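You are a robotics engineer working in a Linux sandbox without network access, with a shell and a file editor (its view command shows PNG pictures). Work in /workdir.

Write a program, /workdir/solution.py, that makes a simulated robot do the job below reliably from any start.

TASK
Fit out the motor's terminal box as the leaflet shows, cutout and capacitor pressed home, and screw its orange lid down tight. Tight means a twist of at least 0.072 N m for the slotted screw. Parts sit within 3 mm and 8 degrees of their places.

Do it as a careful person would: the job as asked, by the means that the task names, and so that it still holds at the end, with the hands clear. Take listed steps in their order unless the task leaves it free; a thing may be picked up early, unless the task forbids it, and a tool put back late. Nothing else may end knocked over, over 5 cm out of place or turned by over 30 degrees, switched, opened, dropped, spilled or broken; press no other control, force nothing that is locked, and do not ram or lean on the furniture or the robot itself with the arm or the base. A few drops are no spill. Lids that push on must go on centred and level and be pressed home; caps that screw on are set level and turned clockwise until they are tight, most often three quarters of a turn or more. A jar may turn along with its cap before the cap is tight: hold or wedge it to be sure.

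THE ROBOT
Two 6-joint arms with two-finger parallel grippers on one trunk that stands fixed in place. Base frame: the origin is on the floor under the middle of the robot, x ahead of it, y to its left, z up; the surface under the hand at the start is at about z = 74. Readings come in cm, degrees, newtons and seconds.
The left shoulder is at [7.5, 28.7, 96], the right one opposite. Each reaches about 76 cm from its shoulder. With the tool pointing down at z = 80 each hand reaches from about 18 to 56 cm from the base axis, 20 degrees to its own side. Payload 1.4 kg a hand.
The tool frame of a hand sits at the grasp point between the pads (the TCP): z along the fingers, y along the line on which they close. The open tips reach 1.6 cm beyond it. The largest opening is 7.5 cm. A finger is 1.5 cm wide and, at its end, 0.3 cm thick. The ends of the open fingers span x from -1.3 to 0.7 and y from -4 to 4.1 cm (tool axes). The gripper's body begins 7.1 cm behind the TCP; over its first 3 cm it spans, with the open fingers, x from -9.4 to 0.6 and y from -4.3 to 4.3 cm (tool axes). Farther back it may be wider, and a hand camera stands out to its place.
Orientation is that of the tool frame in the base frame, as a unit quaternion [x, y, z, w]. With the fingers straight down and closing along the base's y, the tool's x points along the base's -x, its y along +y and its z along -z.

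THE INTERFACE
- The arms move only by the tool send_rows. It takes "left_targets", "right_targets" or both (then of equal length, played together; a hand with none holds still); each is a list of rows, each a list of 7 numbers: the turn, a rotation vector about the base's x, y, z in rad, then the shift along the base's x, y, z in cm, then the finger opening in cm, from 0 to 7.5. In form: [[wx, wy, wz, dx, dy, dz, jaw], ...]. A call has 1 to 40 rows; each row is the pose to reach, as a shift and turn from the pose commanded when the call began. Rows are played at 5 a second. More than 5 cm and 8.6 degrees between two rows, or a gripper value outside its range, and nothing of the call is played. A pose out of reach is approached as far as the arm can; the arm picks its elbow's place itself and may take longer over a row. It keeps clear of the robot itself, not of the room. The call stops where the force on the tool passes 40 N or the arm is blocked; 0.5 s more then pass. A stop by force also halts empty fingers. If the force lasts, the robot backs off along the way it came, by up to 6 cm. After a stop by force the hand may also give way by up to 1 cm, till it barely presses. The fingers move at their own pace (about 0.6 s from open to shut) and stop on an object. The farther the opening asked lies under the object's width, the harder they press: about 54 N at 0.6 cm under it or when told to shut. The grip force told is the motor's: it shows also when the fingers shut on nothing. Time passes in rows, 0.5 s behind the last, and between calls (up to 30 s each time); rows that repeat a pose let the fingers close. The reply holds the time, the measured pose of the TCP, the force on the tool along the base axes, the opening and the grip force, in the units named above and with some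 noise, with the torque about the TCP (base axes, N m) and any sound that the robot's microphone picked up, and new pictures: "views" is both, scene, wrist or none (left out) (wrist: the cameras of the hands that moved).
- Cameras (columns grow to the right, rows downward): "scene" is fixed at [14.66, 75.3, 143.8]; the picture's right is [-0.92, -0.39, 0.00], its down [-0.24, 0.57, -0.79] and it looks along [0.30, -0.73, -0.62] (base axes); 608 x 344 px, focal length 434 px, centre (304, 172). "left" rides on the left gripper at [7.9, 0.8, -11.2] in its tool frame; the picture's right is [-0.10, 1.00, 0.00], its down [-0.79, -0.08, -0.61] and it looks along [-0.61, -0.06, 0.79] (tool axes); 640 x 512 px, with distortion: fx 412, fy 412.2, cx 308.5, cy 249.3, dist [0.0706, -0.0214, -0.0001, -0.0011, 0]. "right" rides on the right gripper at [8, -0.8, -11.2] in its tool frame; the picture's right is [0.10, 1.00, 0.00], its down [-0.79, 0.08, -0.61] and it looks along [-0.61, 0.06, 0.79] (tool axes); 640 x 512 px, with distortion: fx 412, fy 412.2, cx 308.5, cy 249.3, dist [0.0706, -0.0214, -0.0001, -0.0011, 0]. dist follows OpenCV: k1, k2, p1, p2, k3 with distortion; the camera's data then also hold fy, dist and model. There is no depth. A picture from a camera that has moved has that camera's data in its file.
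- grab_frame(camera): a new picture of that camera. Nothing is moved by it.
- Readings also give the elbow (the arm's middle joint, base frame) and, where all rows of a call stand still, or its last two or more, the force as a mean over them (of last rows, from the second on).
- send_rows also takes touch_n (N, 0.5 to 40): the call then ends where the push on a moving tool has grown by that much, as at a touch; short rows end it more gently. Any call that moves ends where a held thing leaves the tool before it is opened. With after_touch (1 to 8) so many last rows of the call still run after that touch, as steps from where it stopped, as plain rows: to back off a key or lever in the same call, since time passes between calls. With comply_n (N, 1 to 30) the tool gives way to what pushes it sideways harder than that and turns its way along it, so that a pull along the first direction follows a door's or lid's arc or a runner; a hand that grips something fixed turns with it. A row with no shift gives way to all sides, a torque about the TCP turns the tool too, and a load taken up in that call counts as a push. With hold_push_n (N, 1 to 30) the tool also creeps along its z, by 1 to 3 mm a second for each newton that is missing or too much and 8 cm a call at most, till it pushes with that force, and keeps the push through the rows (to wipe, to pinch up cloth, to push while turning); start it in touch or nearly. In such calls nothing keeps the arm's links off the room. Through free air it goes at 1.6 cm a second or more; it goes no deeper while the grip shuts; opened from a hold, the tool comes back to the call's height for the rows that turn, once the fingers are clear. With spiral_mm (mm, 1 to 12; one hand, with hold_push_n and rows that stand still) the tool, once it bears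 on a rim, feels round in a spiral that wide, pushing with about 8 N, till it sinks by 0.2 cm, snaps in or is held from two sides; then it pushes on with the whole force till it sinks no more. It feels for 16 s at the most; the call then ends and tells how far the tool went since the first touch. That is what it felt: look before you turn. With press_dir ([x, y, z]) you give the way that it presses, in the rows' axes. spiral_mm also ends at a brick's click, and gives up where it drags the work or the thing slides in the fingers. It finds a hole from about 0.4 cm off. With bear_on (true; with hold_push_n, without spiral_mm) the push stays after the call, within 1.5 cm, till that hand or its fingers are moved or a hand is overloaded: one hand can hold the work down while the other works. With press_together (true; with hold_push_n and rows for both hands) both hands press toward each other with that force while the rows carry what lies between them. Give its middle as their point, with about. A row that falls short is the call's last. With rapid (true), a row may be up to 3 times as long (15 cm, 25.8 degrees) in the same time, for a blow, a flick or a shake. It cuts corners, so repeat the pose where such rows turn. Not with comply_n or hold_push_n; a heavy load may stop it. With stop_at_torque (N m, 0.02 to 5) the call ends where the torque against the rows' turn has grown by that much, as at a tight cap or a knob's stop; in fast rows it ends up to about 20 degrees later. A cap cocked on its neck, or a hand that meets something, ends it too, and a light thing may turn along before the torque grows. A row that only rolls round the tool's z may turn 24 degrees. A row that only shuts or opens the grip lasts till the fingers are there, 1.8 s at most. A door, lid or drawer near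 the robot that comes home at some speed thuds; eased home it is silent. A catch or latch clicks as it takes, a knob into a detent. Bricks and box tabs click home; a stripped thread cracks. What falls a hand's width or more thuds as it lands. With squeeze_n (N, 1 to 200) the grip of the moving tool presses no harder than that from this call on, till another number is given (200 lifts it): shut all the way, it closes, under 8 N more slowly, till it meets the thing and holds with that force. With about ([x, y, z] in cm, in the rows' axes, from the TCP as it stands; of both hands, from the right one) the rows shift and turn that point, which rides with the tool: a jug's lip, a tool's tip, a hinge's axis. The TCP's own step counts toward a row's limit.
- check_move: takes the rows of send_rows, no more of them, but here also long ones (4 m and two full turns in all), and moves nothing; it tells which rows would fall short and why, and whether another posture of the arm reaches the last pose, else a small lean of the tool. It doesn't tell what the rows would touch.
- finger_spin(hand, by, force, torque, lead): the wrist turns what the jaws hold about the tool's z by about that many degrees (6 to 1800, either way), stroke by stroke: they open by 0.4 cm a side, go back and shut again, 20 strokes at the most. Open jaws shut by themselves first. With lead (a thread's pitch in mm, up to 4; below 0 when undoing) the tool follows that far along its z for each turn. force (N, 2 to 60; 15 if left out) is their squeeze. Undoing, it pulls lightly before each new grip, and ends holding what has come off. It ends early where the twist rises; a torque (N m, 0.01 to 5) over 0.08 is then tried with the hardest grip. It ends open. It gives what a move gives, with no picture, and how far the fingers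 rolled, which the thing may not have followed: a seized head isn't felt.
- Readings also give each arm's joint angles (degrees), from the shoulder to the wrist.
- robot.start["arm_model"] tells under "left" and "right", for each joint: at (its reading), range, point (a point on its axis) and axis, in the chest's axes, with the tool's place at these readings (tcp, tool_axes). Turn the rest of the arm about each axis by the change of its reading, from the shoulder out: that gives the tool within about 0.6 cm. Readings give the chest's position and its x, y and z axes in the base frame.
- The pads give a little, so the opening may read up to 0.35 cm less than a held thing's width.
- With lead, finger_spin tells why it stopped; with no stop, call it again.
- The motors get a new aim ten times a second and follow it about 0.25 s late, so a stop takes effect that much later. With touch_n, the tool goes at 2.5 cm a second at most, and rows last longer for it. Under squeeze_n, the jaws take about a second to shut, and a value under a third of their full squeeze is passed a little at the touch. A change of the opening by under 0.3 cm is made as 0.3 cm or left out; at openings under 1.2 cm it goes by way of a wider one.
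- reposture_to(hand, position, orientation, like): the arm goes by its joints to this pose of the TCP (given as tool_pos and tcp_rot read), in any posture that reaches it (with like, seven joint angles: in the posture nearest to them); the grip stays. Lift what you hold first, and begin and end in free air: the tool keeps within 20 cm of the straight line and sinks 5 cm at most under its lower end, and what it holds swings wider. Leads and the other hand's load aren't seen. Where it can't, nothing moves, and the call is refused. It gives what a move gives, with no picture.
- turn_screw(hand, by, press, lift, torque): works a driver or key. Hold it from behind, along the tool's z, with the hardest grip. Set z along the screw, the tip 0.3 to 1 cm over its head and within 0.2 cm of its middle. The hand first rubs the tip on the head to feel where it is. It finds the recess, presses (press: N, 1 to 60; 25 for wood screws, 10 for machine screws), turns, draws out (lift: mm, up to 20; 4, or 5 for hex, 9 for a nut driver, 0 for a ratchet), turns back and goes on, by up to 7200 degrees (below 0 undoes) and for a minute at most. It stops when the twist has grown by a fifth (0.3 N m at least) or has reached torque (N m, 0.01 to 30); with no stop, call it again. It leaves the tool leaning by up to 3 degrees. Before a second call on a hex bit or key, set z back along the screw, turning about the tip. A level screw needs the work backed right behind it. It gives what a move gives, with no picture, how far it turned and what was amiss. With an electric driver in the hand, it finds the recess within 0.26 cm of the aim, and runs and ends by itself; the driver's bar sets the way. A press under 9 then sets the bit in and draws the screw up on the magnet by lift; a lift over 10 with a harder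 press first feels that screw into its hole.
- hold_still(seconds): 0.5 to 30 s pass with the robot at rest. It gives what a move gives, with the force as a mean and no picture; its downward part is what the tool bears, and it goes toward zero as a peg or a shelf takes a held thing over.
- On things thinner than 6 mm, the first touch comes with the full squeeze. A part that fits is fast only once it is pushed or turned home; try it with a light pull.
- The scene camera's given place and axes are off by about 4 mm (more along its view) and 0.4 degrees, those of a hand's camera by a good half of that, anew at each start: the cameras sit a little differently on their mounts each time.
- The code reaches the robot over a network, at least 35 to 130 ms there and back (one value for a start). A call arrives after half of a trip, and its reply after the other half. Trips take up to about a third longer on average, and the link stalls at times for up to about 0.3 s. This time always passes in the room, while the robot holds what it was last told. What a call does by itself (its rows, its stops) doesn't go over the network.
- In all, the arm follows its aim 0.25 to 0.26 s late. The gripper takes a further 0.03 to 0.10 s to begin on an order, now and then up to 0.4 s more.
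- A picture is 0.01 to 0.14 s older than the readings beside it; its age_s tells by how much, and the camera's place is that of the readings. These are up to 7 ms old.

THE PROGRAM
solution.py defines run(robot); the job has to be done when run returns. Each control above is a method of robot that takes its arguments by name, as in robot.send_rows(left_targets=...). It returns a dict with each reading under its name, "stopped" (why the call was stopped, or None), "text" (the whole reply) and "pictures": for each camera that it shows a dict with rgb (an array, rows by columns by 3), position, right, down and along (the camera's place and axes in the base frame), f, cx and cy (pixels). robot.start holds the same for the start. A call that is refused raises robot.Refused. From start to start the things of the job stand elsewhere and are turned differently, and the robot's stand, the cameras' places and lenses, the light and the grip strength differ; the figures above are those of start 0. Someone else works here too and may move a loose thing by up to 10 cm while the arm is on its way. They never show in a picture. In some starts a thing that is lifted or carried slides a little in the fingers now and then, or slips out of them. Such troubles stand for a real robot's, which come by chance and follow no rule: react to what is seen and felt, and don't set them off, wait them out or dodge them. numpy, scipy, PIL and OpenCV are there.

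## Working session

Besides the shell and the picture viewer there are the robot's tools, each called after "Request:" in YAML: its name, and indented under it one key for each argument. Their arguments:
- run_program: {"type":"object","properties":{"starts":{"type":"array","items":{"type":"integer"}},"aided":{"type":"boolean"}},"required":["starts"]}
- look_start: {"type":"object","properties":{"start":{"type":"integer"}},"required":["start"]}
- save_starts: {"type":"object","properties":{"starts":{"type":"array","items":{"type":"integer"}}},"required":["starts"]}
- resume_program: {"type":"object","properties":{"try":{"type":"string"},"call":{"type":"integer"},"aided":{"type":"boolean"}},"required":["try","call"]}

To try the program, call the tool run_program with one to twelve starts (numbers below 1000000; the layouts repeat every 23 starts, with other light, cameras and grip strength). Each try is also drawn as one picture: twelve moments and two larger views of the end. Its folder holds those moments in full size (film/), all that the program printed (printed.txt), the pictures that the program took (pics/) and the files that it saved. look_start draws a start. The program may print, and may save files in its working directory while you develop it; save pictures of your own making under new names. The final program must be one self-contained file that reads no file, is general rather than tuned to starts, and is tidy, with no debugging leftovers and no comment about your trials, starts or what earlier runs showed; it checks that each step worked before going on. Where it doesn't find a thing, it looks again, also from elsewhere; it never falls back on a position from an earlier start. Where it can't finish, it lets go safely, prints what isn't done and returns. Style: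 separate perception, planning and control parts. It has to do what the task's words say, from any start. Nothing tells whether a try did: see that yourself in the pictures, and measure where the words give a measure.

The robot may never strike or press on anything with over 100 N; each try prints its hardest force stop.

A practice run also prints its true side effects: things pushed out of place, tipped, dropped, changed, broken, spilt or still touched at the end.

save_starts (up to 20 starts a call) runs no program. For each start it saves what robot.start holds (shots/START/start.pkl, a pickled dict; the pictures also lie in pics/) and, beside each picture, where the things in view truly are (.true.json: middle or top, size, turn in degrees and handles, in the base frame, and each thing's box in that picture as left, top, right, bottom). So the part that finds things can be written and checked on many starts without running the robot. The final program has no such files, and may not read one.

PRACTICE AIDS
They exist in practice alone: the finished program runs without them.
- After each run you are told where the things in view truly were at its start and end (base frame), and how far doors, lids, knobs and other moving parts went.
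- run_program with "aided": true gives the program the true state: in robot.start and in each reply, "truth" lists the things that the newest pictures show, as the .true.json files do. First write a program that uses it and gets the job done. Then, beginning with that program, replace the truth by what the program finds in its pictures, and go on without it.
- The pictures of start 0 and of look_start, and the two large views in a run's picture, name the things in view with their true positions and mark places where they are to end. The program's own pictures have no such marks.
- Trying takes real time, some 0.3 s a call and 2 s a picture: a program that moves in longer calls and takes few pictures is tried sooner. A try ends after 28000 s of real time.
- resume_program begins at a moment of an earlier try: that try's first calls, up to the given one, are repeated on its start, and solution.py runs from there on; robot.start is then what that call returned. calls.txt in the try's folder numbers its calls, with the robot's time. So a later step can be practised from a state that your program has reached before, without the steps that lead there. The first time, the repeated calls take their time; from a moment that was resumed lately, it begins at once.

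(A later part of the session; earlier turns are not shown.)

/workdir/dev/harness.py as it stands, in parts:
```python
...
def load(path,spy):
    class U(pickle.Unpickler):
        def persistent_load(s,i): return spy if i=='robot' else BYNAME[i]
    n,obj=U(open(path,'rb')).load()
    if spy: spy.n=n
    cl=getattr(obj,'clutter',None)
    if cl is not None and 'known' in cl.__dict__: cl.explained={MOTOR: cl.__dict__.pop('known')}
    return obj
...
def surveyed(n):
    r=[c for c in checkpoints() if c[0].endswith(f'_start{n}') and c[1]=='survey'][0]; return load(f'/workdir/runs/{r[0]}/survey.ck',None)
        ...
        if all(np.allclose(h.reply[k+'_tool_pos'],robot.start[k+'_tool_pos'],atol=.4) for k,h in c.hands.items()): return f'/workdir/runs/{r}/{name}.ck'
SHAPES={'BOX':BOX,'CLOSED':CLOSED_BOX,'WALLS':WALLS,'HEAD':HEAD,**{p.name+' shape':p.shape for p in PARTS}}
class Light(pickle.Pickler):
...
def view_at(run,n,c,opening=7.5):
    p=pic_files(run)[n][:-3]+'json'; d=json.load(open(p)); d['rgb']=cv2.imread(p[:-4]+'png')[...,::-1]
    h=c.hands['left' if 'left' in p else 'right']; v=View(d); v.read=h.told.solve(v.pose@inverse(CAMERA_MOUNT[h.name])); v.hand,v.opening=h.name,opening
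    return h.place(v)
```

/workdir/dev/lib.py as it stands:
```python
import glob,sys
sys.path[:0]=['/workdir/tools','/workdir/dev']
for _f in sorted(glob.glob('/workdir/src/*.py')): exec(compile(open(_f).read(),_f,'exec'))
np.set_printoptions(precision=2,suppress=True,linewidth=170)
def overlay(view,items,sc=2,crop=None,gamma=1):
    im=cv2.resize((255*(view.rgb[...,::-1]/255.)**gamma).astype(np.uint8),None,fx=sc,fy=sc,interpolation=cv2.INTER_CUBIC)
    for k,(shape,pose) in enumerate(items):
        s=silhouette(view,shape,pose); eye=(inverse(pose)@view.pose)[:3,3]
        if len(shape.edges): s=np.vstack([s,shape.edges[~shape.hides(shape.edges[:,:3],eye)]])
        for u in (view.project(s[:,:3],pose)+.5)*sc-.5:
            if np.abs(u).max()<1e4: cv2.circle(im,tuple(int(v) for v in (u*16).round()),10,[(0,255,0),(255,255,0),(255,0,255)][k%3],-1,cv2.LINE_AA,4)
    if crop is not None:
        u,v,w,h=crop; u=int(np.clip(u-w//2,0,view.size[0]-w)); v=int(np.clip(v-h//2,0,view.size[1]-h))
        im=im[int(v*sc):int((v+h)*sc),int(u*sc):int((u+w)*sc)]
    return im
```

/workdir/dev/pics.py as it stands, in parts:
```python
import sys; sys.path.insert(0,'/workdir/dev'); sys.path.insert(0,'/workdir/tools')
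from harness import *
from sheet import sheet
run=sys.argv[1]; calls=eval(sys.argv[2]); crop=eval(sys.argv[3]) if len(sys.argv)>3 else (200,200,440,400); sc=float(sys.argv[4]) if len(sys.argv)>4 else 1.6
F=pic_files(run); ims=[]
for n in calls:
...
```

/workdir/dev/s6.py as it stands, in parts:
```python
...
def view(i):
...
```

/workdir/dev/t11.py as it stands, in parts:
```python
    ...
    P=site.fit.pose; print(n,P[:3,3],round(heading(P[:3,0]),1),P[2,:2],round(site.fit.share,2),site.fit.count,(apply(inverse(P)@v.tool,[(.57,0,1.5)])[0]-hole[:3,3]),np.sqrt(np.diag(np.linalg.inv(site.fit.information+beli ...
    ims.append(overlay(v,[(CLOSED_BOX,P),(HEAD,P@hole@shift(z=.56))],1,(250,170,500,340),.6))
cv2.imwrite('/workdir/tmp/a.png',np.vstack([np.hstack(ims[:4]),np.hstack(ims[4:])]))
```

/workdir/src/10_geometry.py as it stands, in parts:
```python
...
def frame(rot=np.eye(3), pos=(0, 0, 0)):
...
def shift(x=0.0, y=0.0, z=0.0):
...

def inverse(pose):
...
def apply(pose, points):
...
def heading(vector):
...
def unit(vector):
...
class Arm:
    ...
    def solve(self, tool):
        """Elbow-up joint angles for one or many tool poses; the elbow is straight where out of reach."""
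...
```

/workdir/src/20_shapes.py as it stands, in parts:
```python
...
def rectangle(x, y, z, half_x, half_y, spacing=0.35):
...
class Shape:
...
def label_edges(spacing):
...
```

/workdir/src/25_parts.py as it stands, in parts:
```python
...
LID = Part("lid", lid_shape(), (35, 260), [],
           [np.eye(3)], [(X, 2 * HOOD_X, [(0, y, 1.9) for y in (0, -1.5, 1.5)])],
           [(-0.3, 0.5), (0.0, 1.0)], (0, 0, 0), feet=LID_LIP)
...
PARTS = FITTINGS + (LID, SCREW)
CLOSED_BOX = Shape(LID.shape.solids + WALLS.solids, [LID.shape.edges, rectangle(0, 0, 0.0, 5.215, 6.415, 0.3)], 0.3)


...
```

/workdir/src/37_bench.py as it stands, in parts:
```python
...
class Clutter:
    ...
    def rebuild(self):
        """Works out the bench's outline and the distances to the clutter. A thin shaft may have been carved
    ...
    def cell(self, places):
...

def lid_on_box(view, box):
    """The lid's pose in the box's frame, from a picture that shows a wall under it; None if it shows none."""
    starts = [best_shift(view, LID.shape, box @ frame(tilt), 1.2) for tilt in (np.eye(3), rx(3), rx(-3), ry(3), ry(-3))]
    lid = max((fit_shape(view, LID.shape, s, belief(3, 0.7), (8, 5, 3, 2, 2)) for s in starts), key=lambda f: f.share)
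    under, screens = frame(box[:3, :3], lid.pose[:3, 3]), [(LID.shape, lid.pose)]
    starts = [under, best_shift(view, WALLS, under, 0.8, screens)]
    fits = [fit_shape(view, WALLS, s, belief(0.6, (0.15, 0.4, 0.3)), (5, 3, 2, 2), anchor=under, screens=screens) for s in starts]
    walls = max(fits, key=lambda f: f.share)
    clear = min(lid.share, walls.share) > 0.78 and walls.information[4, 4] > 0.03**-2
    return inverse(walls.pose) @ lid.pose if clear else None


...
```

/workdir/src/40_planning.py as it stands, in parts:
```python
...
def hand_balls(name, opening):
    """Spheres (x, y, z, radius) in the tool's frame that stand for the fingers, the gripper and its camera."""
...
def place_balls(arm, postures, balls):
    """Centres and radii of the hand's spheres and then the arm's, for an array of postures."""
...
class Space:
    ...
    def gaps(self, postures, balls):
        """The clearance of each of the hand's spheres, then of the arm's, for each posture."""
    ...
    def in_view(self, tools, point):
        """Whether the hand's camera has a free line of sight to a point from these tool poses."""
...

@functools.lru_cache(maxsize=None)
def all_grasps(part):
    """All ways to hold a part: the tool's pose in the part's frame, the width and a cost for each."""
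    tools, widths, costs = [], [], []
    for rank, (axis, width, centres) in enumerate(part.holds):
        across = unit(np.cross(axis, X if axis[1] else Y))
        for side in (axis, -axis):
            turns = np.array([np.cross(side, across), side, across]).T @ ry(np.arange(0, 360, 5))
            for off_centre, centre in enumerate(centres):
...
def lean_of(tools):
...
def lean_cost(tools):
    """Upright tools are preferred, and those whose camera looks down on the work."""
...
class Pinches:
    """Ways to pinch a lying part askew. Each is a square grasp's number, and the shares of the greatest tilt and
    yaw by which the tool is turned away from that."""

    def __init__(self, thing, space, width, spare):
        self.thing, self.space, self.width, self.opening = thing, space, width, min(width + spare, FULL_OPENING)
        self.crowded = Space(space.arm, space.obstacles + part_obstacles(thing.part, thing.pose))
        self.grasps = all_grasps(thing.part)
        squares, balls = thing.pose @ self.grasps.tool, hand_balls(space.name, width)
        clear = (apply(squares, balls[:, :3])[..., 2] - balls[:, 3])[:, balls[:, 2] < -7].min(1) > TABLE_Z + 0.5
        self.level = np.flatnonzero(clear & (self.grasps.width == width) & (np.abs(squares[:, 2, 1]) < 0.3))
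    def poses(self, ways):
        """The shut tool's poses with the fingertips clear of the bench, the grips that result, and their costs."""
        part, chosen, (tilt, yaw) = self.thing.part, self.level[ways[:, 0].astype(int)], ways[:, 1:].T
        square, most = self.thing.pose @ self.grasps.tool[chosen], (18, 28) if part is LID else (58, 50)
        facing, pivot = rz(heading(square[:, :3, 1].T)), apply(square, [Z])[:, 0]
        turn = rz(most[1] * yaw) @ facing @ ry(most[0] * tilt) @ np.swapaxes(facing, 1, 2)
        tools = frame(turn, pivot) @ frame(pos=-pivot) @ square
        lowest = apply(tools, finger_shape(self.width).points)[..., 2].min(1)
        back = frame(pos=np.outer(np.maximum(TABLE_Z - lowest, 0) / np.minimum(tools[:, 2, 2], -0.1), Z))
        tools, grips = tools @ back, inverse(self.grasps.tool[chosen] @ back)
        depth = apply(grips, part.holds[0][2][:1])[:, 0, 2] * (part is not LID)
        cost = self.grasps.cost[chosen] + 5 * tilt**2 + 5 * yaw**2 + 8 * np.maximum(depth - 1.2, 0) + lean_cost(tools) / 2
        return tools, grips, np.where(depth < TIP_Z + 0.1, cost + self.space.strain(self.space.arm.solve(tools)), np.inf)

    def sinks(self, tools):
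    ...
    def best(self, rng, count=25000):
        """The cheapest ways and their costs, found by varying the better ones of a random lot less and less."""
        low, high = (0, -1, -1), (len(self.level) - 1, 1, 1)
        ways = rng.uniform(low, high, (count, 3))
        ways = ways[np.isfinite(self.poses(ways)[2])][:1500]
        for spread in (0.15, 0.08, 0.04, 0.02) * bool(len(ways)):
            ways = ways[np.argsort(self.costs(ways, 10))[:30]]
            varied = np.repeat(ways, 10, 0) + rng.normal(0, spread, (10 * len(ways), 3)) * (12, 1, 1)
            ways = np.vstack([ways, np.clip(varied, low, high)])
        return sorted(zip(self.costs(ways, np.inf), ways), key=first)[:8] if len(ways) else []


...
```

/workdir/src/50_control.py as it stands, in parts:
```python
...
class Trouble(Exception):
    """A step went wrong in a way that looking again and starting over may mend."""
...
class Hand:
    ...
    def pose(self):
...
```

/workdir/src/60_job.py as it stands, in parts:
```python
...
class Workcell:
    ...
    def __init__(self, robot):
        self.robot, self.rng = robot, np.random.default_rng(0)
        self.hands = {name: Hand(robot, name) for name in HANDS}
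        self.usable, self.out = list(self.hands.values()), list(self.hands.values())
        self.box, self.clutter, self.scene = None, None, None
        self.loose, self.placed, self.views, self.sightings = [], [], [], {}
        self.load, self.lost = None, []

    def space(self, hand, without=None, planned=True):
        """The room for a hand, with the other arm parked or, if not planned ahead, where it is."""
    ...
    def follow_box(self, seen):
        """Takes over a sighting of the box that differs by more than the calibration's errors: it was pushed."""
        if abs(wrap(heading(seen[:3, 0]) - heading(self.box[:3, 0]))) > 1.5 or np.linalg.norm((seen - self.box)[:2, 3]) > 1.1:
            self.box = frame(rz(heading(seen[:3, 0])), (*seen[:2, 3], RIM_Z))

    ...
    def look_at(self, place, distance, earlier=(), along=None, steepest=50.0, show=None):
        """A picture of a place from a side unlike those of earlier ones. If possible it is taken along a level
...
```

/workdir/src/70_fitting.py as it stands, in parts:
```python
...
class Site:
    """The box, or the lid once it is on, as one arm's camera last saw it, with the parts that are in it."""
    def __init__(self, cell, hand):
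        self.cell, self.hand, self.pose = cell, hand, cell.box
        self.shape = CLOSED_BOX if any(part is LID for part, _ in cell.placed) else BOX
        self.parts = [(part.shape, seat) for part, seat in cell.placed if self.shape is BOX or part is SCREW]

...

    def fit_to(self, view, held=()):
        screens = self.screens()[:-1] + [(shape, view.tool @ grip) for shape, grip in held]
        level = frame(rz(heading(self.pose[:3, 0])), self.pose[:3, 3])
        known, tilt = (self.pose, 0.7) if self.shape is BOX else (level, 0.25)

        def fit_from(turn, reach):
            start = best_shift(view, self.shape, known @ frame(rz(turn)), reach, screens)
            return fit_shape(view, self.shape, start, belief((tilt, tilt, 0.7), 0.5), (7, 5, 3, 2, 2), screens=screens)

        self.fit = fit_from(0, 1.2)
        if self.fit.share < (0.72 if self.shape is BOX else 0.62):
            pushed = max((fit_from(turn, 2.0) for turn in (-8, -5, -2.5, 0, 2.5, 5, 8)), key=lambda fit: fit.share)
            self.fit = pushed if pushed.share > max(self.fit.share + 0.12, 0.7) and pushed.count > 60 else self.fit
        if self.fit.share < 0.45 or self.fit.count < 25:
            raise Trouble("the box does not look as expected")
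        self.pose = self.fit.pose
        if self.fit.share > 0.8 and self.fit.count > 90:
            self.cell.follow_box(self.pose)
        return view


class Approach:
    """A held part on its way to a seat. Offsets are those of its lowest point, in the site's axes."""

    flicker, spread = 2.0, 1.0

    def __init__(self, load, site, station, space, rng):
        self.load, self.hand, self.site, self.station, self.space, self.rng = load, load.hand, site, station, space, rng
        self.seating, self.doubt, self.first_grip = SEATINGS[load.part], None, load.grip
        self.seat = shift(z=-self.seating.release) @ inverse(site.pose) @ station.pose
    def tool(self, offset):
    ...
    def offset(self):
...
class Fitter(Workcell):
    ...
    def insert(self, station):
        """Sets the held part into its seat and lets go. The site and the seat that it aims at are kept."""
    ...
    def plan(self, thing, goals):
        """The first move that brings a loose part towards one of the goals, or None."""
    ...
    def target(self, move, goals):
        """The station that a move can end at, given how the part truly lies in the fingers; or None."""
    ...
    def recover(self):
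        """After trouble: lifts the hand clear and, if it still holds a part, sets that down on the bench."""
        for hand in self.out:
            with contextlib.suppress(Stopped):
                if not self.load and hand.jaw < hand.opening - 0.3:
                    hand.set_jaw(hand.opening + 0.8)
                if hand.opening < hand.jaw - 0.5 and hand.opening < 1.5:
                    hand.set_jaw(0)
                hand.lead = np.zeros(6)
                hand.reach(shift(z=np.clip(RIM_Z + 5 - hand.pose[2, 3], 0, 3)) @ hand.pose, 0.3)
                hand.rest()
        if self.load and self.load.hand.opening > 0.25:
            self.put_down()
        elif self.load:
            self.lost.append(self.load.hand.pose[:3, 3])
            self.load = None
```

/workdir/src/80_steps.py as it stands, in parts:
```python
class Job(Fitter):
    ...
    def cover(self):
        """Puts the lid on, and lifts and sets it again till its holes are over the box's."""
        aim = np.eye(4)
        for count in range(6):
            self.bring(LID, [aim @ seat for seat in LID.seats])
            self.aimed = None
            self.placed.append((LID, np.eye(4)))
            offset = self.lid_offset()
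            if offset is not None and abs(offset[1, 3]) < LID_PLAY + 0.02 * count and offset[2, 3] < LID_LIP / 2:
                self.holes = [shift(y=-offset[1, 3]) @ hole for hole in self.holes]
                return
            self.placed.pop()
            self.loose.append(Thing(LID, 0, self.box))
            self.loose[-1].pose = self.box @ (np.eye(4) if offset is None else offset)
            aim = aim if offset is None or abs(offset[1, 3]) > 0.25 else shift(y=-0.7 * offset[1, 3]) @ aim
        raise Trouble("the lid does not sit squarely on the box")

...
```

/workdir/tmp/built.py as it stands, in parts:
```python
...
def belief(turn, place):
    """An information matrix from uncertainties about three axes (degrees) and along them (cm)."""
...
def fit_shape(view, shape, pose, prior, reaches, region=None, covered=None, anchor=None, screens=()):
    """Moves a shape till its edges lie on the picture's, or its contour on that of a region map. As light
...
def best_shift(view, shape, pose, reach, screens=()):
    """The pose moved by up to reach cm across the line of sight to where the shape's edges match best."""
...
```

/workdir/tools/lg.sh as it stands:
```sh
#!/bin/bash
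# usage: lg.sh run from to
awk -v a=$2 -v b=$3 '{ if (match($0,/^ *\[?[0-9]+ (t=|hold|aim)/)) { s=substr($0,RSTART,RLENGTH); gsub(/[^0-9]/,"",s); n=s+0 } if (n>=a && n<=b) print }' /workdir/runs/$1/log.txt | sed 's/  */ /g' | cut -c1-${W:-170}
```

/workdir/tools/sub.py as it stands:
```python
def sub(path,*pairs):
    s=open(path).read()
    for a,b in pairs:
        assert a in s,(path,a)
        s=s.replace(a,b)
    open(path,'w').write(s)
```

View /workdir/tmp/a.png

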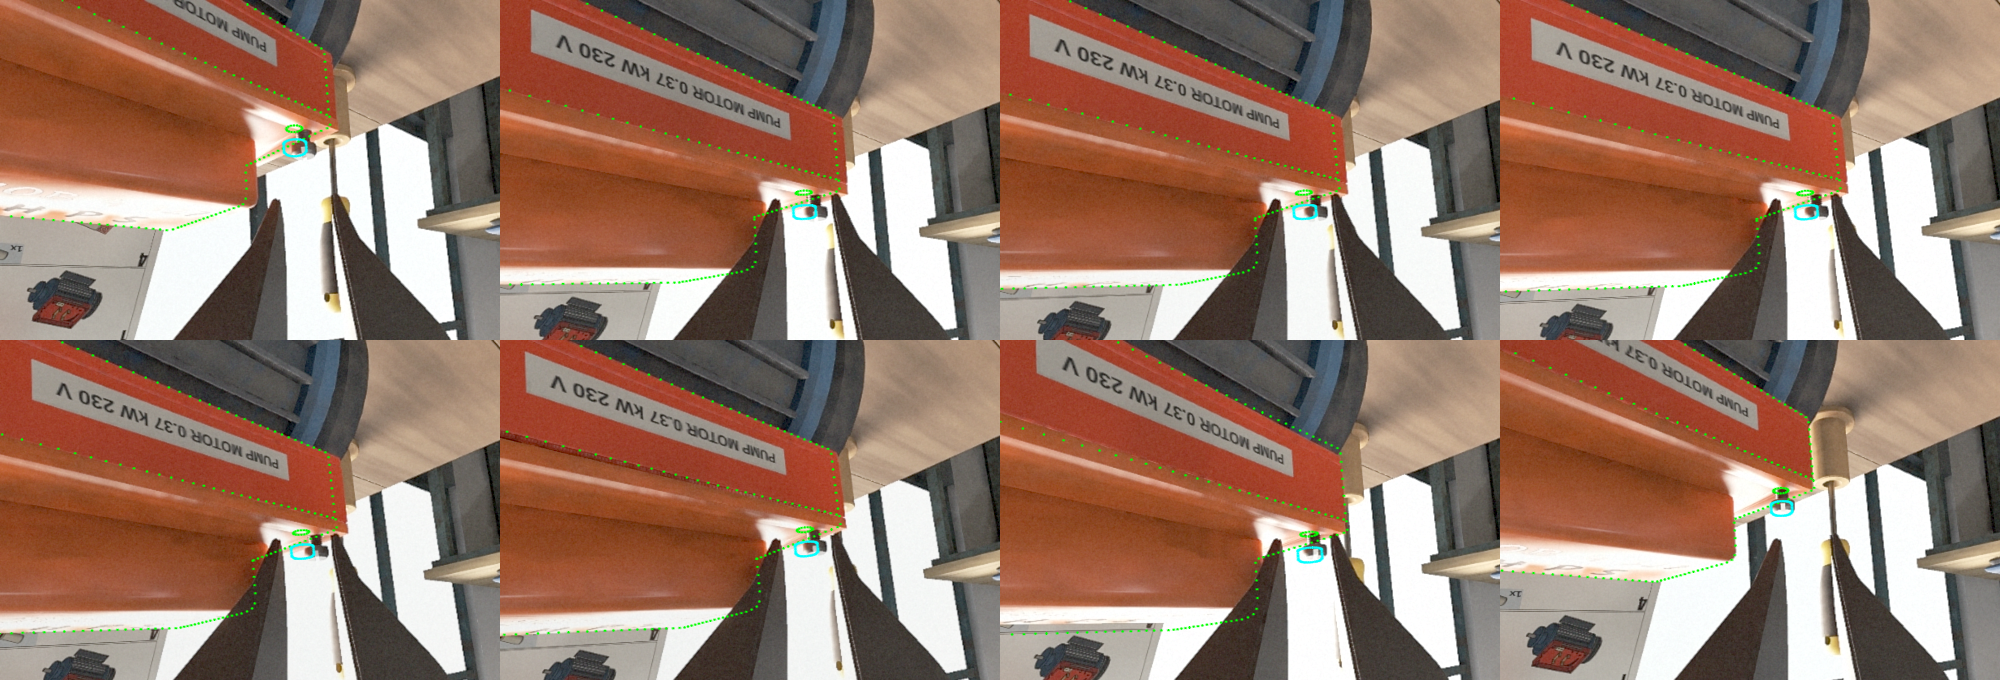

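```bash
cd /workdir; grep -n "CLOSED_BOX" src/*.py dev/{harness,tracer,full,short}.py; cat > /tmp/e.py <<'EOF'
import sys,re; sys.path.insert(0,'/workdir/tools')
from sub import sub
sub('/workdir/src/25_parts.py',('''CLOSED_BOX = Shape(LID.shape.solids + WALLS.solids, [LID.shape.edges, rectangle(0, 0, 0.0, 5.215, 6.415, 0.3)], 0.3)
''','''

@functools.lru_cache(maxsize=None)
def closed_box(slip):
    """The lid with the box under it, in the frame of the lid, which sits this far along the box's y."""
    edges = [LID.shape.edges, rectangle(0, 0, 0.0, 5.215, 6.415, 0.3), label_edges(0.2) - np.r_[slip * Y, 0, 0, 0]]
    return Shape(LID.shape.solids + [solid - slip * Y for solid in WALLS.solids], edges, 0.3)
'''))
p='/workdir/src/70_fitting.py'
s=open(p).read()
a=s.index('    def fit_to(self, view'); b=s.index('class Approach:')
s=s[:a]+'''    def fit_to(self, view, held=(), wide=False):
        screens = self.screens()[:-1] + [(shape, view.tool @ grip) for shape, grip in held]
        level = frame(rz(heading(self.pose[:3, 0])), self.pose[:3, 3])
        known, tilt = (self.pose, 0.7) if self.shape is BOX else (level, 0.25)
        self.fit = track_box(view, self.shape, known, belief((tilt, tilt, 0.7), 0.5), screens, wide)
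        if self.fit.share < 0.45 or self.fit.count < 25:
            self.cell.astray = True
            raise Trouble("the box does not look as expected")
        self.pose = self.fit.pose
        if self.fit.share > 0.8 and self.fit.count > 90:
            self.cell.follow_box(self.pose)
        return view


'''+s[b:]
open(p,'w').write(s)
sub(p,('CLOSED_BOX if any','closed_box(cell.lid_slip) if any'),
('''            self.lost.append(self.load.hand.pose[:3, 3])
            self.load = None
''','''            self.lost.append(self.load.hand.pose[:3, 3])
            self.load = None
        views = []
        while self.astray and len(views) < 3:
            views.append(self.look_at(self.box[:3, 3], 26, views, steepest=35))
            with contextlib.suppress(Trouble):
                Site(self, self.hands[views[-1].hand]).fit_to(views[-1], wide=True)
'''))
sub('/workdir/src/60_job.py',('''        self.load, self.lost = None, []
''','''        self.load, self.lost, self.lid_slip, self.astray = None, [], 0.0, False
'''),('''it was pushed."""
        if abs''','''it was pushed."""
        self.astray = False
        if abs'''))
sub('/workdir/src/80_steps.py',('''                self.holes = [shift(y=-offset[1, 3]) @ hole for hole in self.holes]
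''','''                self.lid_slip = offset[1, 3]
                self.holes = [shift(y=-self.lid_slip) @ hole for hole in self.holes]
'''))
sub('/workdir/src/37_bench.py',('''def lid_on_box(''','''def track_box(view, shape, known, prior, screens, wide):
    """The fit of the open or closed box near a known pose. Long edges can hold a fit that is off along them, so
    it is also tried from beside; a poor one, or a wide search, from farther off and turned."""

    def best_from(starts):
        return max((fit_shape(view, shape, s, prior, (7, 5, 3, 2, 2), screens=screens) for s in starts), key=lambda f: f.share)

    fit = best_from([known, best_shift(view, shape, known, 1.2, screens)])
    if fit.share < 0.88:
        beside = best_from(fit.pose @ shift(*step * way) for step in (-0.7, -0.35, 0.35, 0.7) for way in (X, Y))
        fit = beside if beside.share > fit.share + 0.03 else fit
    if fit.share < (0.8 if wide else 0.7):
        turns, reach = (np.arange(-30, 31, 3), 11) if wide else (np.arange(-7.5, 8, 2.5), 2)
        pushed = best_from(best_shift(view, shape, known @ frame(rz(turn)), reach, screens) for turn in turns)
        fit = pushed if pushed.share > max(fit.share + 0.12, 0.66) and pushed.count > 60 else fit
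    return fit


def lid_on_box('''))
sub('/workdir/dev/harness.py',("'CLOSED':CLOSED_BOX","'CLOSED':closed_box(0.0)"),('''    if spy: spy.n=n
''','''    if spy: spy.n=n
    for k,v in dict(lid_slip=0.0,astray=False).items(): obj.__dict__.setdefault(k,v)
'''))
EOF
python /tmp/e.py; cd dev; sed -i 's/(CLOSED_BOX,P)/(site.shape,P)/' t11.py; time python t11.py; cat > t12.py <<'EOF'
from harness import *
run='067_start57'; c=load(f'/workdir/runs/{run}/s8.ck',None); h=c.hands['right']
site=Site(c,h)
for n in (503,505,507):
    v=view_at(run,n,c,.78)
    try: site.fit_to(v)
    except Trouble: pass
    P=site.fit.pose; print(n,P[:3,3],round(heading(P[:3,0]),1),P[2,:2],round(site.fit.share,2),site.fit.count,np.sqrt(np.diag(np.linalg.inv(site.fit.information+belief((.25,.25,.7),.5))))[3:])
EOF
python t12.py
```

```text
src/25_parts.py:70:CLOSED_BOX = Shape(LID.shape.solids + WALLS.solids, [LID.shape.edges, rectangle(0, 0, 0.0, 5.215, 6.415, 0.3)], 0.3)
src/70_fitting.py:38:        self.shape = CLOSED_BOX if any(part is LID for part, _ in cell.placed) else BOX
dev/harness.py:67:SHAPES={'BOX':BOX,'CLOSED':CLOSED_BOX,'WALLS':WALLS,'HEAD':HEAD,**{p.name+' shape':p.shape for p in PARTS}}
[50.5  -0.11 88.6 ] 0.10958333192284324
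731 [50.76  0.21 88.65] 0.3 [-0.  0.] 0.81 133 [-0.21 -0.25  2.49] [0.03 0.03 0.02]
733 [50.93  0.38 88.65] 0.5 [-0.  0.] 0.71 148 [-0.34 -0.77  0.22] [0.02 0.02 0.01]
735 [50.97  0.37 88.67] 0.5 [-0. -0.] 0.68 142 [-0.36 -0.78  0.23] [0.02 0.02 0.01]
739 [51.    0.39 88.67] 0.6 [-0.  0.] 0.71 149 [-0.39 -0.84  0.25] [0.02 0.02 0.01]
745 [51.03  0.42 88.65] 0.6 [-0.  0.] 0.7 146 [-0.41 -0.86  0.26] [0.02 0.02 0.01]
747 [50.85  0.17 88.77] 0.1 [ 0.   -0.01] 0.85 174 [-0.26 -0.62  0.35] [0.03 0.04 0.02]
755 [51.54 -0.27 88.87] -3.2 [0.01 0.01] 0.79 153 [ 0.1  -0.16  0.03] [0.03 0.04 0.01]
759 [51.58 -0.13 88.72] -3.9 [-0.  0.] 0.76 140 [-1.37 -0.29  2.16] [0.03 0.03 0.02]
503 [ 42.83 -28.55  88.63] -44.6 [-0.  0.] 0.92 67 [0.02 0.01 0.03]
505 [ 42.83 -28.61  88.62] -44.7 [-0.  0.] 0.97 60 [0.02 0.01 0.03]
507 [ 42.84 -28.53  88.66] -44.5 [0. 0.] 0.97 59 [0.02 0.01 0.04]
real	0m5.053s
user	0m4.893s
sys	0m0.248s
```

View /workdir/tmp/a.png

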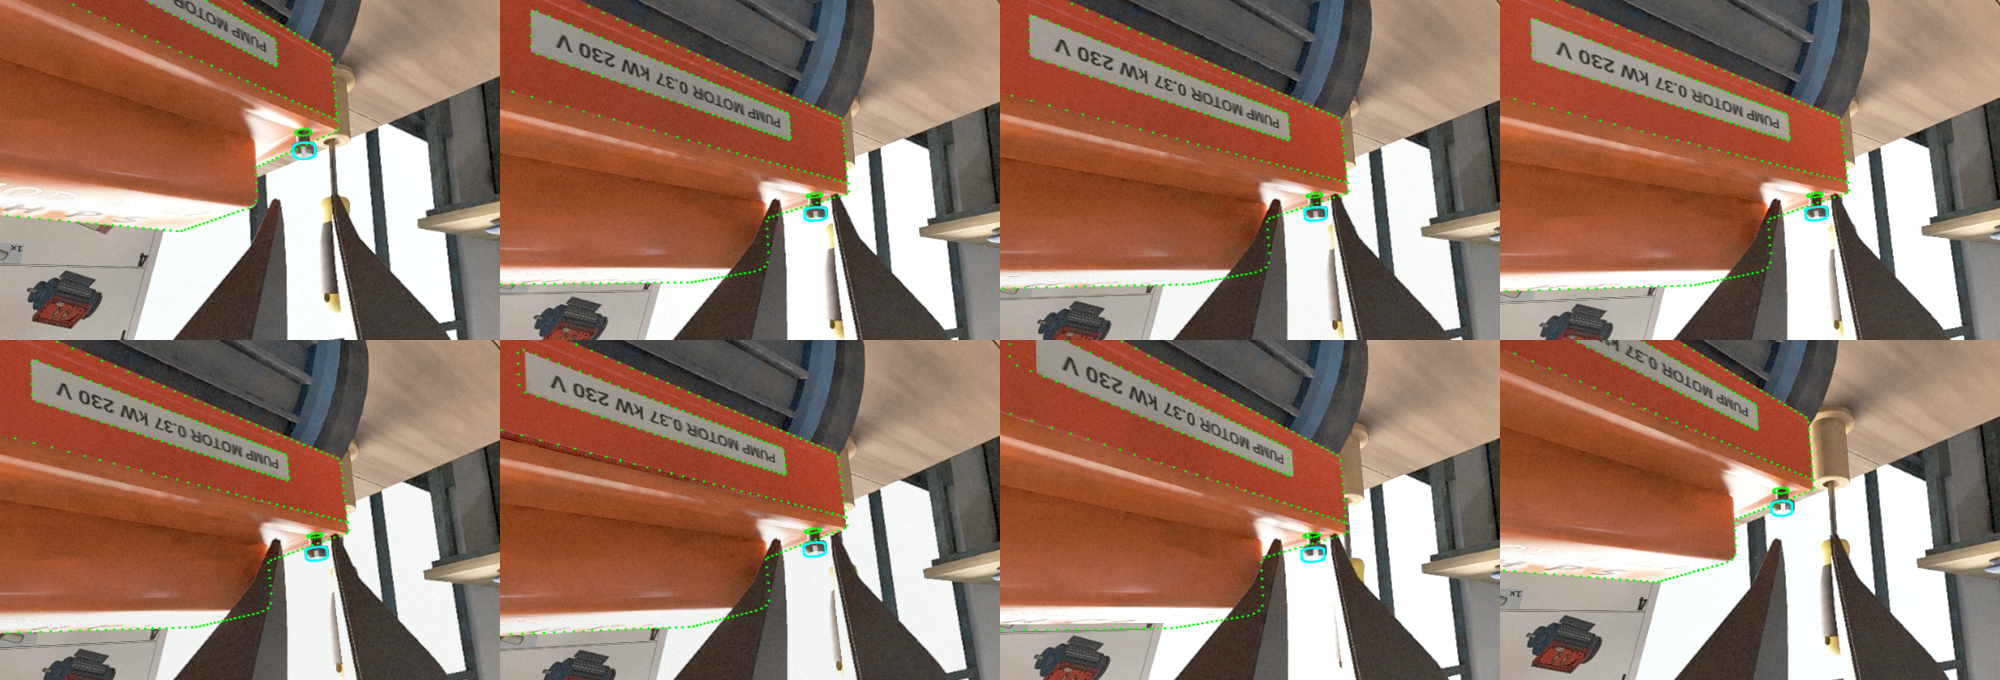

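```bash
cd /workdir/dev; cat > t10.py <<'EOF'
from harness import *
rng=np.random.default_rng(0)
c=load('/workdir/runs/067_start54/s3.ck',None); c.clutter.slack=1.5
th=[t for t in c.loose if t.part is GROMMET][0]; print(th.pose[:3,3],c.box[:3,3]); th.pose[:2,3]=59.85,1.95
h=c.hands['right']; sp=c.space(h,th); print(np.degrees(h.arm.offsets),h.arm.base)
for w in (1.4,2.1):
    P=Pinches(th,sp,w,2.6); _c=P.costs; P.costs=lambda W,p:_c(W,10); b=P.best(rng); W=np.array([b[0][1]]); T,G,co=P.poses(W); print(w,b[0],co,T[0,:3,2],T[0,:3,0],np.degrees(h.arm.solve(T)))
    for z,o,S_ in ((0,w,sp),(P.sinks(T[0])+.3,P.opening,P.crowded),(P.sinks(T[0])+2.5,P.opening,P.crowded)):
        t=shift(z=z)@T; balls=hand_balls('right',o); g=S_.gaps(h.arm.solve(t),balls)[0]; cen=place_balls(h.arm,h.arm.solve(t),balls)[0][0]
        print(round(z,1),sp.in_view(t,th.pose[:3,3]+Z/2),[(balls[i,:3].round().tolist() if i<len(balls) else i-len(balls),round(float(g[i]),2),apply(inverse(c.box),[cen[i]])[0].round().tolist()) for i in np.argsort(g)[:3]])
EOF
python t10.py; python pics.py 067_start54 "[211,213,215,217,219,221]" "(0,0,640,420)" 0.6 3
```

```text
[59.97  2.05 74.94] [50.38  5.06 88.6 ]
[-0.51 -0.15 -0.5  -1.94  1.19 -1.09] [  4.83 -30.13  96.08]
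1.4 (np.float64(27.639864314353137), array([46.79, -0.74, -0.97])) [12.24] [ 0.23  0.83 -0.52] [-0.85 -0.09 -0.52] [[ 17.98  83.84  35.49  18.16  45.62 -15.05]]
0 [ True] [([0.0, -1.0, 1.0], 0.2, [10.0, -4.0, -14.0]), ([0.0, -1.0, 1.0], 0.35, [9.0, -4.0, -14.0]), ([0.0, -1.0, 1.0], 0.36, [10.0, -3.0, -14.0])]
1.2 [ True] [([0.0, -2.0, 1.0], -0.14, [10.0, -4.0, -14.0]), ([0.0, -2.0, 1.0], 0.07, [10.0, -4.0, -14.0]), ([0.0, -2.0, 1.0], 0.15, [10.0, -5.0, -14.0])]
3.4 [ True] [([-1.0, 3.0, -6.0], 0.57, [7.0, -7.0, -4.0]), ([0.0, -2.0, 1.0], 0.82, [10.0, -4.0, -12.0]), ([0.0, -2.0, 1.0], 1.0, [10.0, -4.0, -12.0])]
2.1 (np.float64(30.625546344670347), array([37.37, -0.78,  0.76])) [12.35] [ 0.26  0.83 -0.5 ] [-0.87 -0.02 -0.5 ] [[ 17.86  79.7   45.41   9.56  44.96 -20.07]]
0 [ True] [([0.0, -1.0, 1.0], 0.08, [9.0, -4.0, -14.0]), ([0.0, -1.0, 1.0], 0.22, [9.0, -4.0, -14.0]), ([0.0, -1.0, 1.0], 0.23, [10.0, -4.0, -14.0])]
1.2 [ True] [([0.0, -2.0, 1.0], 0.12, [10.0, -4.0, -14.0]), ([0.0, -2.0, 1.0], 0.12, [10.0, -4.0, -14.0]), ([-0.0, -2.0, 1.0], 0.27, [11.0, -4.0, -14.0])]
3.4 [ True] [([-1.0, 4.0, -6.0], 0.03, [6.0, -7.0, -3.0]), ([9.0, -1.0, -12.0], 0.61, [-1.0, -15.0, -8.0]), ([0.0, -2.0, 1.0], 0.74, [10.0, -4.0, -12.0])]
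```

View /workdir/tmp/a.png

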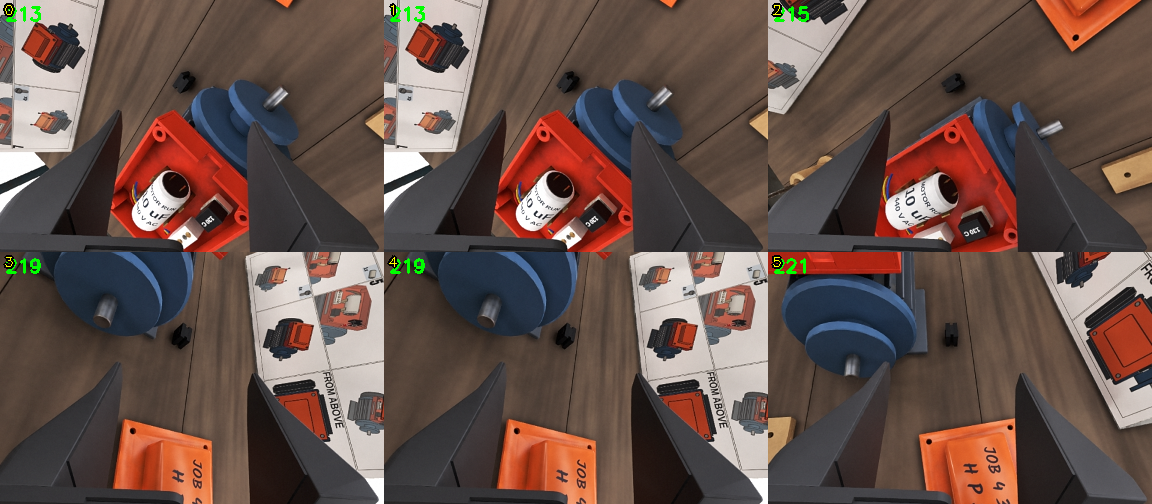

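```bash
cd /workdir; cat > /tmp/e.py <<'EOF'
import sys,re; sys.path.insert(0,'/workdir/tools')
from sub import sub
sub('/workdir/src/40_planning.py',('''    """Ways to pinch a lying part askew. Each is a square grasp's number, and the shares of the greatest tilt and
    yaw by which the tool is turned away from that."""''','''    """Ways to pinch a lying part askew. Each is a square grasp's number, the shares of the greatest tilt and yaw
    by which the tool is turned away from that, and how far the jaws push the part along the bench as they shut."""'''),
('''(tilt, yaw) = self.thing.part''','''(tilt, yaw, push) = self.thing.part'''),
('''        tools, grips = tools @ back, inverse(self.grasps.tool[chosen] @ back)
''','''        tools, grips = tools @ back, inverse(self.grasps.tool[chosen] @ back)
        tools[:, :2, 3] += push[:, None] * unit(tools[:, :2, 1])
'''),
('''        cost = self.grasps.cost[chosen] + 5 * tilt**2 + 5 * yaw**2 + 8 * np.maximum(depth - 1.2, 0) + lean_cost(tools) / 2
''','''        cost = self.grasps.cost[chosen] + 5 * (tilt**2 + yaw**2 + push**2) + 8 * np.maximum(depth - 1.2, 0) + lean_cost(tools) / 2
'''),
('''        low, high = (0, -1, -1), (len(self.level) - 1, 1, 1)
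        ways = rng.uniform(low, high, (count, 3))''','''        low, high = (0, -1, -1, -1), (len(self.level) - 1, 1, 1, 1)
        ways = rng.uniform(low, high, (count, 4)) * (1, 1, 1, 0.3)'''),
('''(0.15, 0.08, 0.04, 0.02) *''','''(0.15, 0.1, 0.06, 0.04, 0.02) *'''),
('''(10 * len(ways), 3)) * (12, 1, 1)''','''(10 * len(ways), 4)) * (12, 1, 1, 2)'''))
EOF
python /tmp/e.py; cd dev; cat > t10.py <<'EOF'
from harness import *
for c in (load('/workdir/runs/067_start54/s3.ck',None),surveyed(8),surveyed(31)):
    c.__class__=Job; c.clutter.rebuild()
    th=[t for t in c.loose if t.part is GROMMET][0]; th.pose[0,3]-=.15
    c.loose=[t for t in c.loose if t.part in (SCREW,LID,GROMMET)]
    goals=c.goals(GROMMET,GROMMET.seats)
    for c.clutter.slack in (.7,1.5,):
        t0=time.time(); m=c.plan(th,goals)
        print(th.pose[:2,3],c.clutter.slack,m and (m.hand,m.askew,m.width,m.opening,round(m.cost,1),int(lean_of(th.pose@m.tool)),m.target.pose[:2,3]),f'{time.time()-t0:.0f}s')
EOF
python t10.py
```

```text
[59.82  2.05] 0.7 ('right', True, np.float64(2.1), np.float64(3.7), np.float64(18.1), 58, array([34.38, -1.94])) 34s
[59.82  2.05] 1.5 ('right', True, np.float64(2.1), np.float64(3.7), np.float64(16.8), 58, array([34.38, -1.94])) 38s
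[59.88  2.05] 0.7 ('right', True, np.float64(2.1), np.float64(3.7), np.float64(19.4), 59, array([34.41, -2.02])) 30s
[59.88  2.05] 1.5 ('right', True, np.float64(1.4), np.float64(3.0), np.float64(17.1), 57, array([34.41, -2.02])) 32s
[59.92  2.2 ] 0.7 ('right', True, np.float64(2.1), np.float64(3.7), np.float64(19.4), 60, array([34.47, -1.86])) 32s
[59.92  2.2 ] 1.5 ('right', True, np.float64(2.1), np.float64(3.7), np.float64(17.5), 57, array([34.47, -1.86])) 31s
```

```bash
cd /workdir; for x in "48 505 530" "56 470 495" "64 500 524"; do set -- $x; echo "== $1"; W=135 tools/lg.sh 067_start$1 $2 $3 | tail -9; done; echo; cd dev; python t4.py 067 | tail -70
```

```text
== 48
 515 aim [ 0. -0.02 0.09] off [-0.01 -0.16 2.87] site 0.89 part 0.89 [-0.1 1.49] (-4.3, 5.5, 0.4, 0, -95.0)
 517 aim [ 0. -0.02 0.09] off [-0.01 -0.02 2.13] site 0.99 part 0.97 [-0.13 1.48] (-4.3, 5.5, 0.4, 0, -95.0)
 519 aim [ 0. -0.02 0.09] off [0.46 0.28 2.16] site 0.98 part 0.85 [-0.11 1.49] (-4.3, 5.5, 0.4, 0, -95.0)
 521 aim [ 0. -0.02 0.09] off [0.68 0.52 1.76] site 1.00 part 0.89 [-0.11 1.49] (-4.3, 5.5, 0.4, 0, -95.0)
 523 aim [-0.04 0.03 0.27] off [-0.01 -0.01 2.35] site 0.97 part 0.88 [-0.12 1.49] (-4.3, 5.5, 0.4, 0, -95.0)
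 525 aim [-0.04 0.03 0.27] off [-0.02 0.06 1.15] site 0.98 part 1.00 [-0.13 1.48] (-4.3, 5.5, 0.4, 0, -95.0)
 [526 t=1141.2] stopped in row 4 (left hand): the held thing left the tool; the commanded pose is now the measured one
[527 t=1142] TROUBLE stopped in row 4 (left hand): the held thing left the tool; the commanded pose is now the measured one
Trying again: stopped in row 4 (left hand): the held thing left the tool; the commanded pose is now the measured one.
== 56
 again [ 0.19 -0.02 -0.33 -0.51]
 tips [-0.43 -0.14 1.4 ]
 tips [-0.28 0.06 1.51]
picked screw left w0.88 lean 39/-40 cost 10.8 [ 0.01 -0. 1.38] [-0.26 0.01 1.51] 0.75
 grip change [-0. -0. 0.] [-0.26 0.01 0.13] goal
 [490 t=954.9] heard: thud | stopped in row 8 (left hand): the held thing left the tool; the commanded pose is now the measured one
[491 t=956] TROUBLE stopped in row 8 (left hand): the held thing left the tool; the commanded pose is now the measured one
Trying again: stopped in row 8 (left hand): the held thing left the tool; the commanded pose is now the measured one.
[495 t=960] stock [('screw', [41.0, 8.0])]
== 64
 510 aim [-0.02 -0.08 0.57] off [-0.05 -0.03 1.29] site 0.96 part 0.96 [0.26 1.21] (4.3, -5.4, 0.5, 3, -20.0)
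 512 aim [-0.02 -0.08 0.57] off [-0.02 -0.01 1.16] site 0.97 part 0.92 [0.26 1.21] (4.4, -5.5, 0.4, 0, -21.0)
 514 aim [-0.01 -0.07 0.47] off [-0.05 -0.05 1.17] site 0.92 part 0.88 [0.28 1.22] (4.4, -5.5, 0.4, 0, -23.0)
 516 aim [-0.01 -0.07 0.47] off [-0.08 -0.01 1.19] site 0.97 part 0.96 [0.28 1.22] (4.4, -5.5, 0.4, 0, -23.0)
 518 aim [ 0.04 -0.07 0.22] off [-0.1 -0.07 1.17] site 0.95 part 0.92 [0.3 1.24] (4.4, -5.5, 0.4, 0, -25.0)
 520 aim [ 0.04 -0.07 0.22] off [-0.07 -0.04 1.16] site 1.00 part 0.96 [0.3 1.23] (4.4, -5.5, 0.4, 0, -24.0)
 [521 t=1102.8] stopped in row 7 (left hand): the held thing left the tool; the commanded pose is now the measured one
[522 t=1104] TROUBLE stopped in row 7 (left hand): the held thing left the tool; the commanded pose is now the measured one
Trying again: stopped in row 7 (left hand): the held thing left the tool; the commanded pose is now the measured one.

start67 pick  -45 ins   35 op 0.77 est  0.21 1.16 true  0.22 1.25 dy -0.03 lowest 0.5 n 8
start48 pick  -40 ins   40 op 0.75 est  0.29 1.24 true  0.23 1.26 dy  0.04 lowest 0.5 n 7
start48 pick  -40 ins   40 op 0.78 est  0.17 1.16 true -0.14 1.55 dy -0.03 lowest 0.4 n 7
start64 pick  -40 ins   40 op 0.74 est  0.34 1.14 true  0.06 1.69 dy -0.07 lowest 0.4 n 6
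start65 pick  -40 ins   40 op 0.76 est  0.20 1.32 true  0.12 1.40 dy -0.01 lowest 0.4 n 7
start60 pick  -40 ins   40 op 0.76 est  0.33 1.19 true  0.15 1.38 dy -0.08 lowest 0.5 n 8
start61 pick  -40 ins   40 op 0.78 est  0.18 1.32 true  0.15 1.35 dy -0.07 lowest 0.4 n 7
start60 pick  -40 ins   40 op 0.76 est  0.26 1.24 true  0.30 1.28 dy -0.06 lowest 0.5 n 7
start59 pick  -40 ins   40 op 0.77 est  0.16 1.31 true -0.08 1.59 dy -0.07 lowest 0.4 n 7
start63 pick  -40 ins   40 op 0.77 est  0.29 1.27 true  0.32 1.36 dy -0.04 lowest 0.6 n 10
start63 pick  -40 ins   40 op 0.77 est  0.13 1.29 true  0.03 1.41 dy  0.01 lowest 0.4 n 7
start65 pick  -40 ins   40 op 0.75 est  0.27 1.35 true  0.05 1.53 dy  0.04 lowest 0.4 n 7
start60 pick  -40 ins   40 op 0.77 est  0.12 1.30 true  0.14 1.42 dy  0.03 lowest 0.4 n 7
start57 pick  -40 ins   40 op 0.75 est  0.10 1.21 true  0.59 1.39 dy -0.51 lowest 1.3 n 5
start64 pick  -40 ins   40 op 0.76 est  0.43 1.08 true  0.22 1.50 dy -0.08 lowest 0.4 n 7
start63 pick  -40 ins   40 op 0.77 est  0.33 1.20 true  0.19 1.41 dy  0.03 lowest 0.6 n 16
start56 pick  -40 ins   41 op 0.75 est  0.31 1.21 true  0.12 1.43 dy -0.11 lowest 0.5 n 13
start59 pick  -40 ins   40 op 0.77 est  0.19 1.32 true  0.04 1.51 dy -0.04 lowest 0.4 n 7
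start66 pick  -40 ins   40 op 0.77 est  0.21 1.27 true  0.15 1.42 dy  0.00 lowest 0.4 n 7
start57 pick  -40 ins   40 op 0.75 est  0.20 1.23 true -0.00 1.68 dy  0.05 lowest 0.4 n 29
start57 pick  -40 ins   40 op 0.75 est  0.11 1.29 true -0.04 1.40 dy  0.01 lowest 0.4 n 7
start60 pick  -40 ins   40 op 0.76 est  0.22 1.15 true  0.23 1.30 dy  0.02 lowest 0.5 n 7
start64 pick  -39 ins   40 op 0.72 est  0.36 1.08 true  0.06 1.67 dy  0.03 lowest 0.4 n 11
start61 pick  -39 ins   40 op 0.76 est  0.12 1.28 true -0.04 1.51 dy  0.01 lowest 0.4 n 7
start59 pick  -39 ins   40 op 0.77 est  0.33 1.11 true  0.10 1.47 dy  0.04 lowest 0.4 n 7
start67 pick  -39 ins   40 op 0.76 est  0.13 1.28 true  0.09 1.51 dy  0.05 lowest 0.4 n 8
start66 pick  -39 ins   40 op 0.77 est  0.18 1.36 true  0.13 1.37 dy  0.02 lowest 0.4 n 7
start61 pick  -35 ins   45 op 0.76 est  0.24 1.24 true  0.13 1.36 dy -0.05 lowest 0.5 n 7
start57 pick  -35 ins   45 op 0.75 est  0.15 1.20 true -0.04 1.55 dy -0.04 lowest 0.4 n 7
start48 pick  -35 ins   45 op 0.75 est -0.02 1.36 true -0.17 1.59 dy  0.05 lowest 0.7 n 6
start56 pick  -35 ins   45 op 0.75 est  0.24 1.22 true  0.09 1.40 dy  0.10 lowest 0.5 n 10
start56 pick  -35 ins   45 op 0.75 est  0.23 1.28 true  0.12 1.36 dy -0.02 lowest 0.5 n 7
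start66 pick  -34 ins   45 op 0.77 est  0.10 1.27 true -0.01 1.44 dy  0.06 lowest 0.4 n 16
start48 pick   35 ins  -45 op 0.78 est -0.43 1.33 true -0.45 1.30 dy  0.00 lowest 0.6 n 7
start65 pick   35 ins  -45 op 0.76 est -0.31 1.38 true -0.30 1.29 dy -0.00 lowest 0.5 n 7
start65 pick   35 ins  -45 op 0.76 est -0.51 1.28 true -0.43 1.20 dy  0.03 lowest 0.7 n 46
start66 pick   39 ins  -40 op 0.77 est -0.38 1.35 true -0.43 1.51 dy  0.01 lowest 0.5 n 10
start56 pick   39 ins  -40 op 0.77 est -0.48 1.29 true -0.58 1.46 dy -0.02 lowest 0.5 n 7
start67 pick   40 ins  -40 op 0.77 est -0.48 1.34 true -0.51 1.45 dy  0.00 lowest 0.5 n 8
start59 pick   40 ins  -41 op 0.77 est -0.48 1.32 true -0.72 1.69 dy -0.02 lowest 0.6 n 55
start67 pick   40 ins  -40 op 0.77 est -0.40 1.34 true -0.53 1.43 dy -0.03 lowest 0.4 n 10
start64 pick   40 ins  -40 op 0.80 est -0.44 1.34 true -0.41 1.28 dy  0.06 lowest 0.7 n 7
start61 pick   40 ins  -40 op 0.76 est -0.49 1.28 true -0.63 1.45 dy  0.03 lowest 0.5 n 7
start63 pick   40 ins  -41 op 0.77 est -0.41 1.31 true -0.54 1.47 dy -0.00 lowest 0.5 n 8
```

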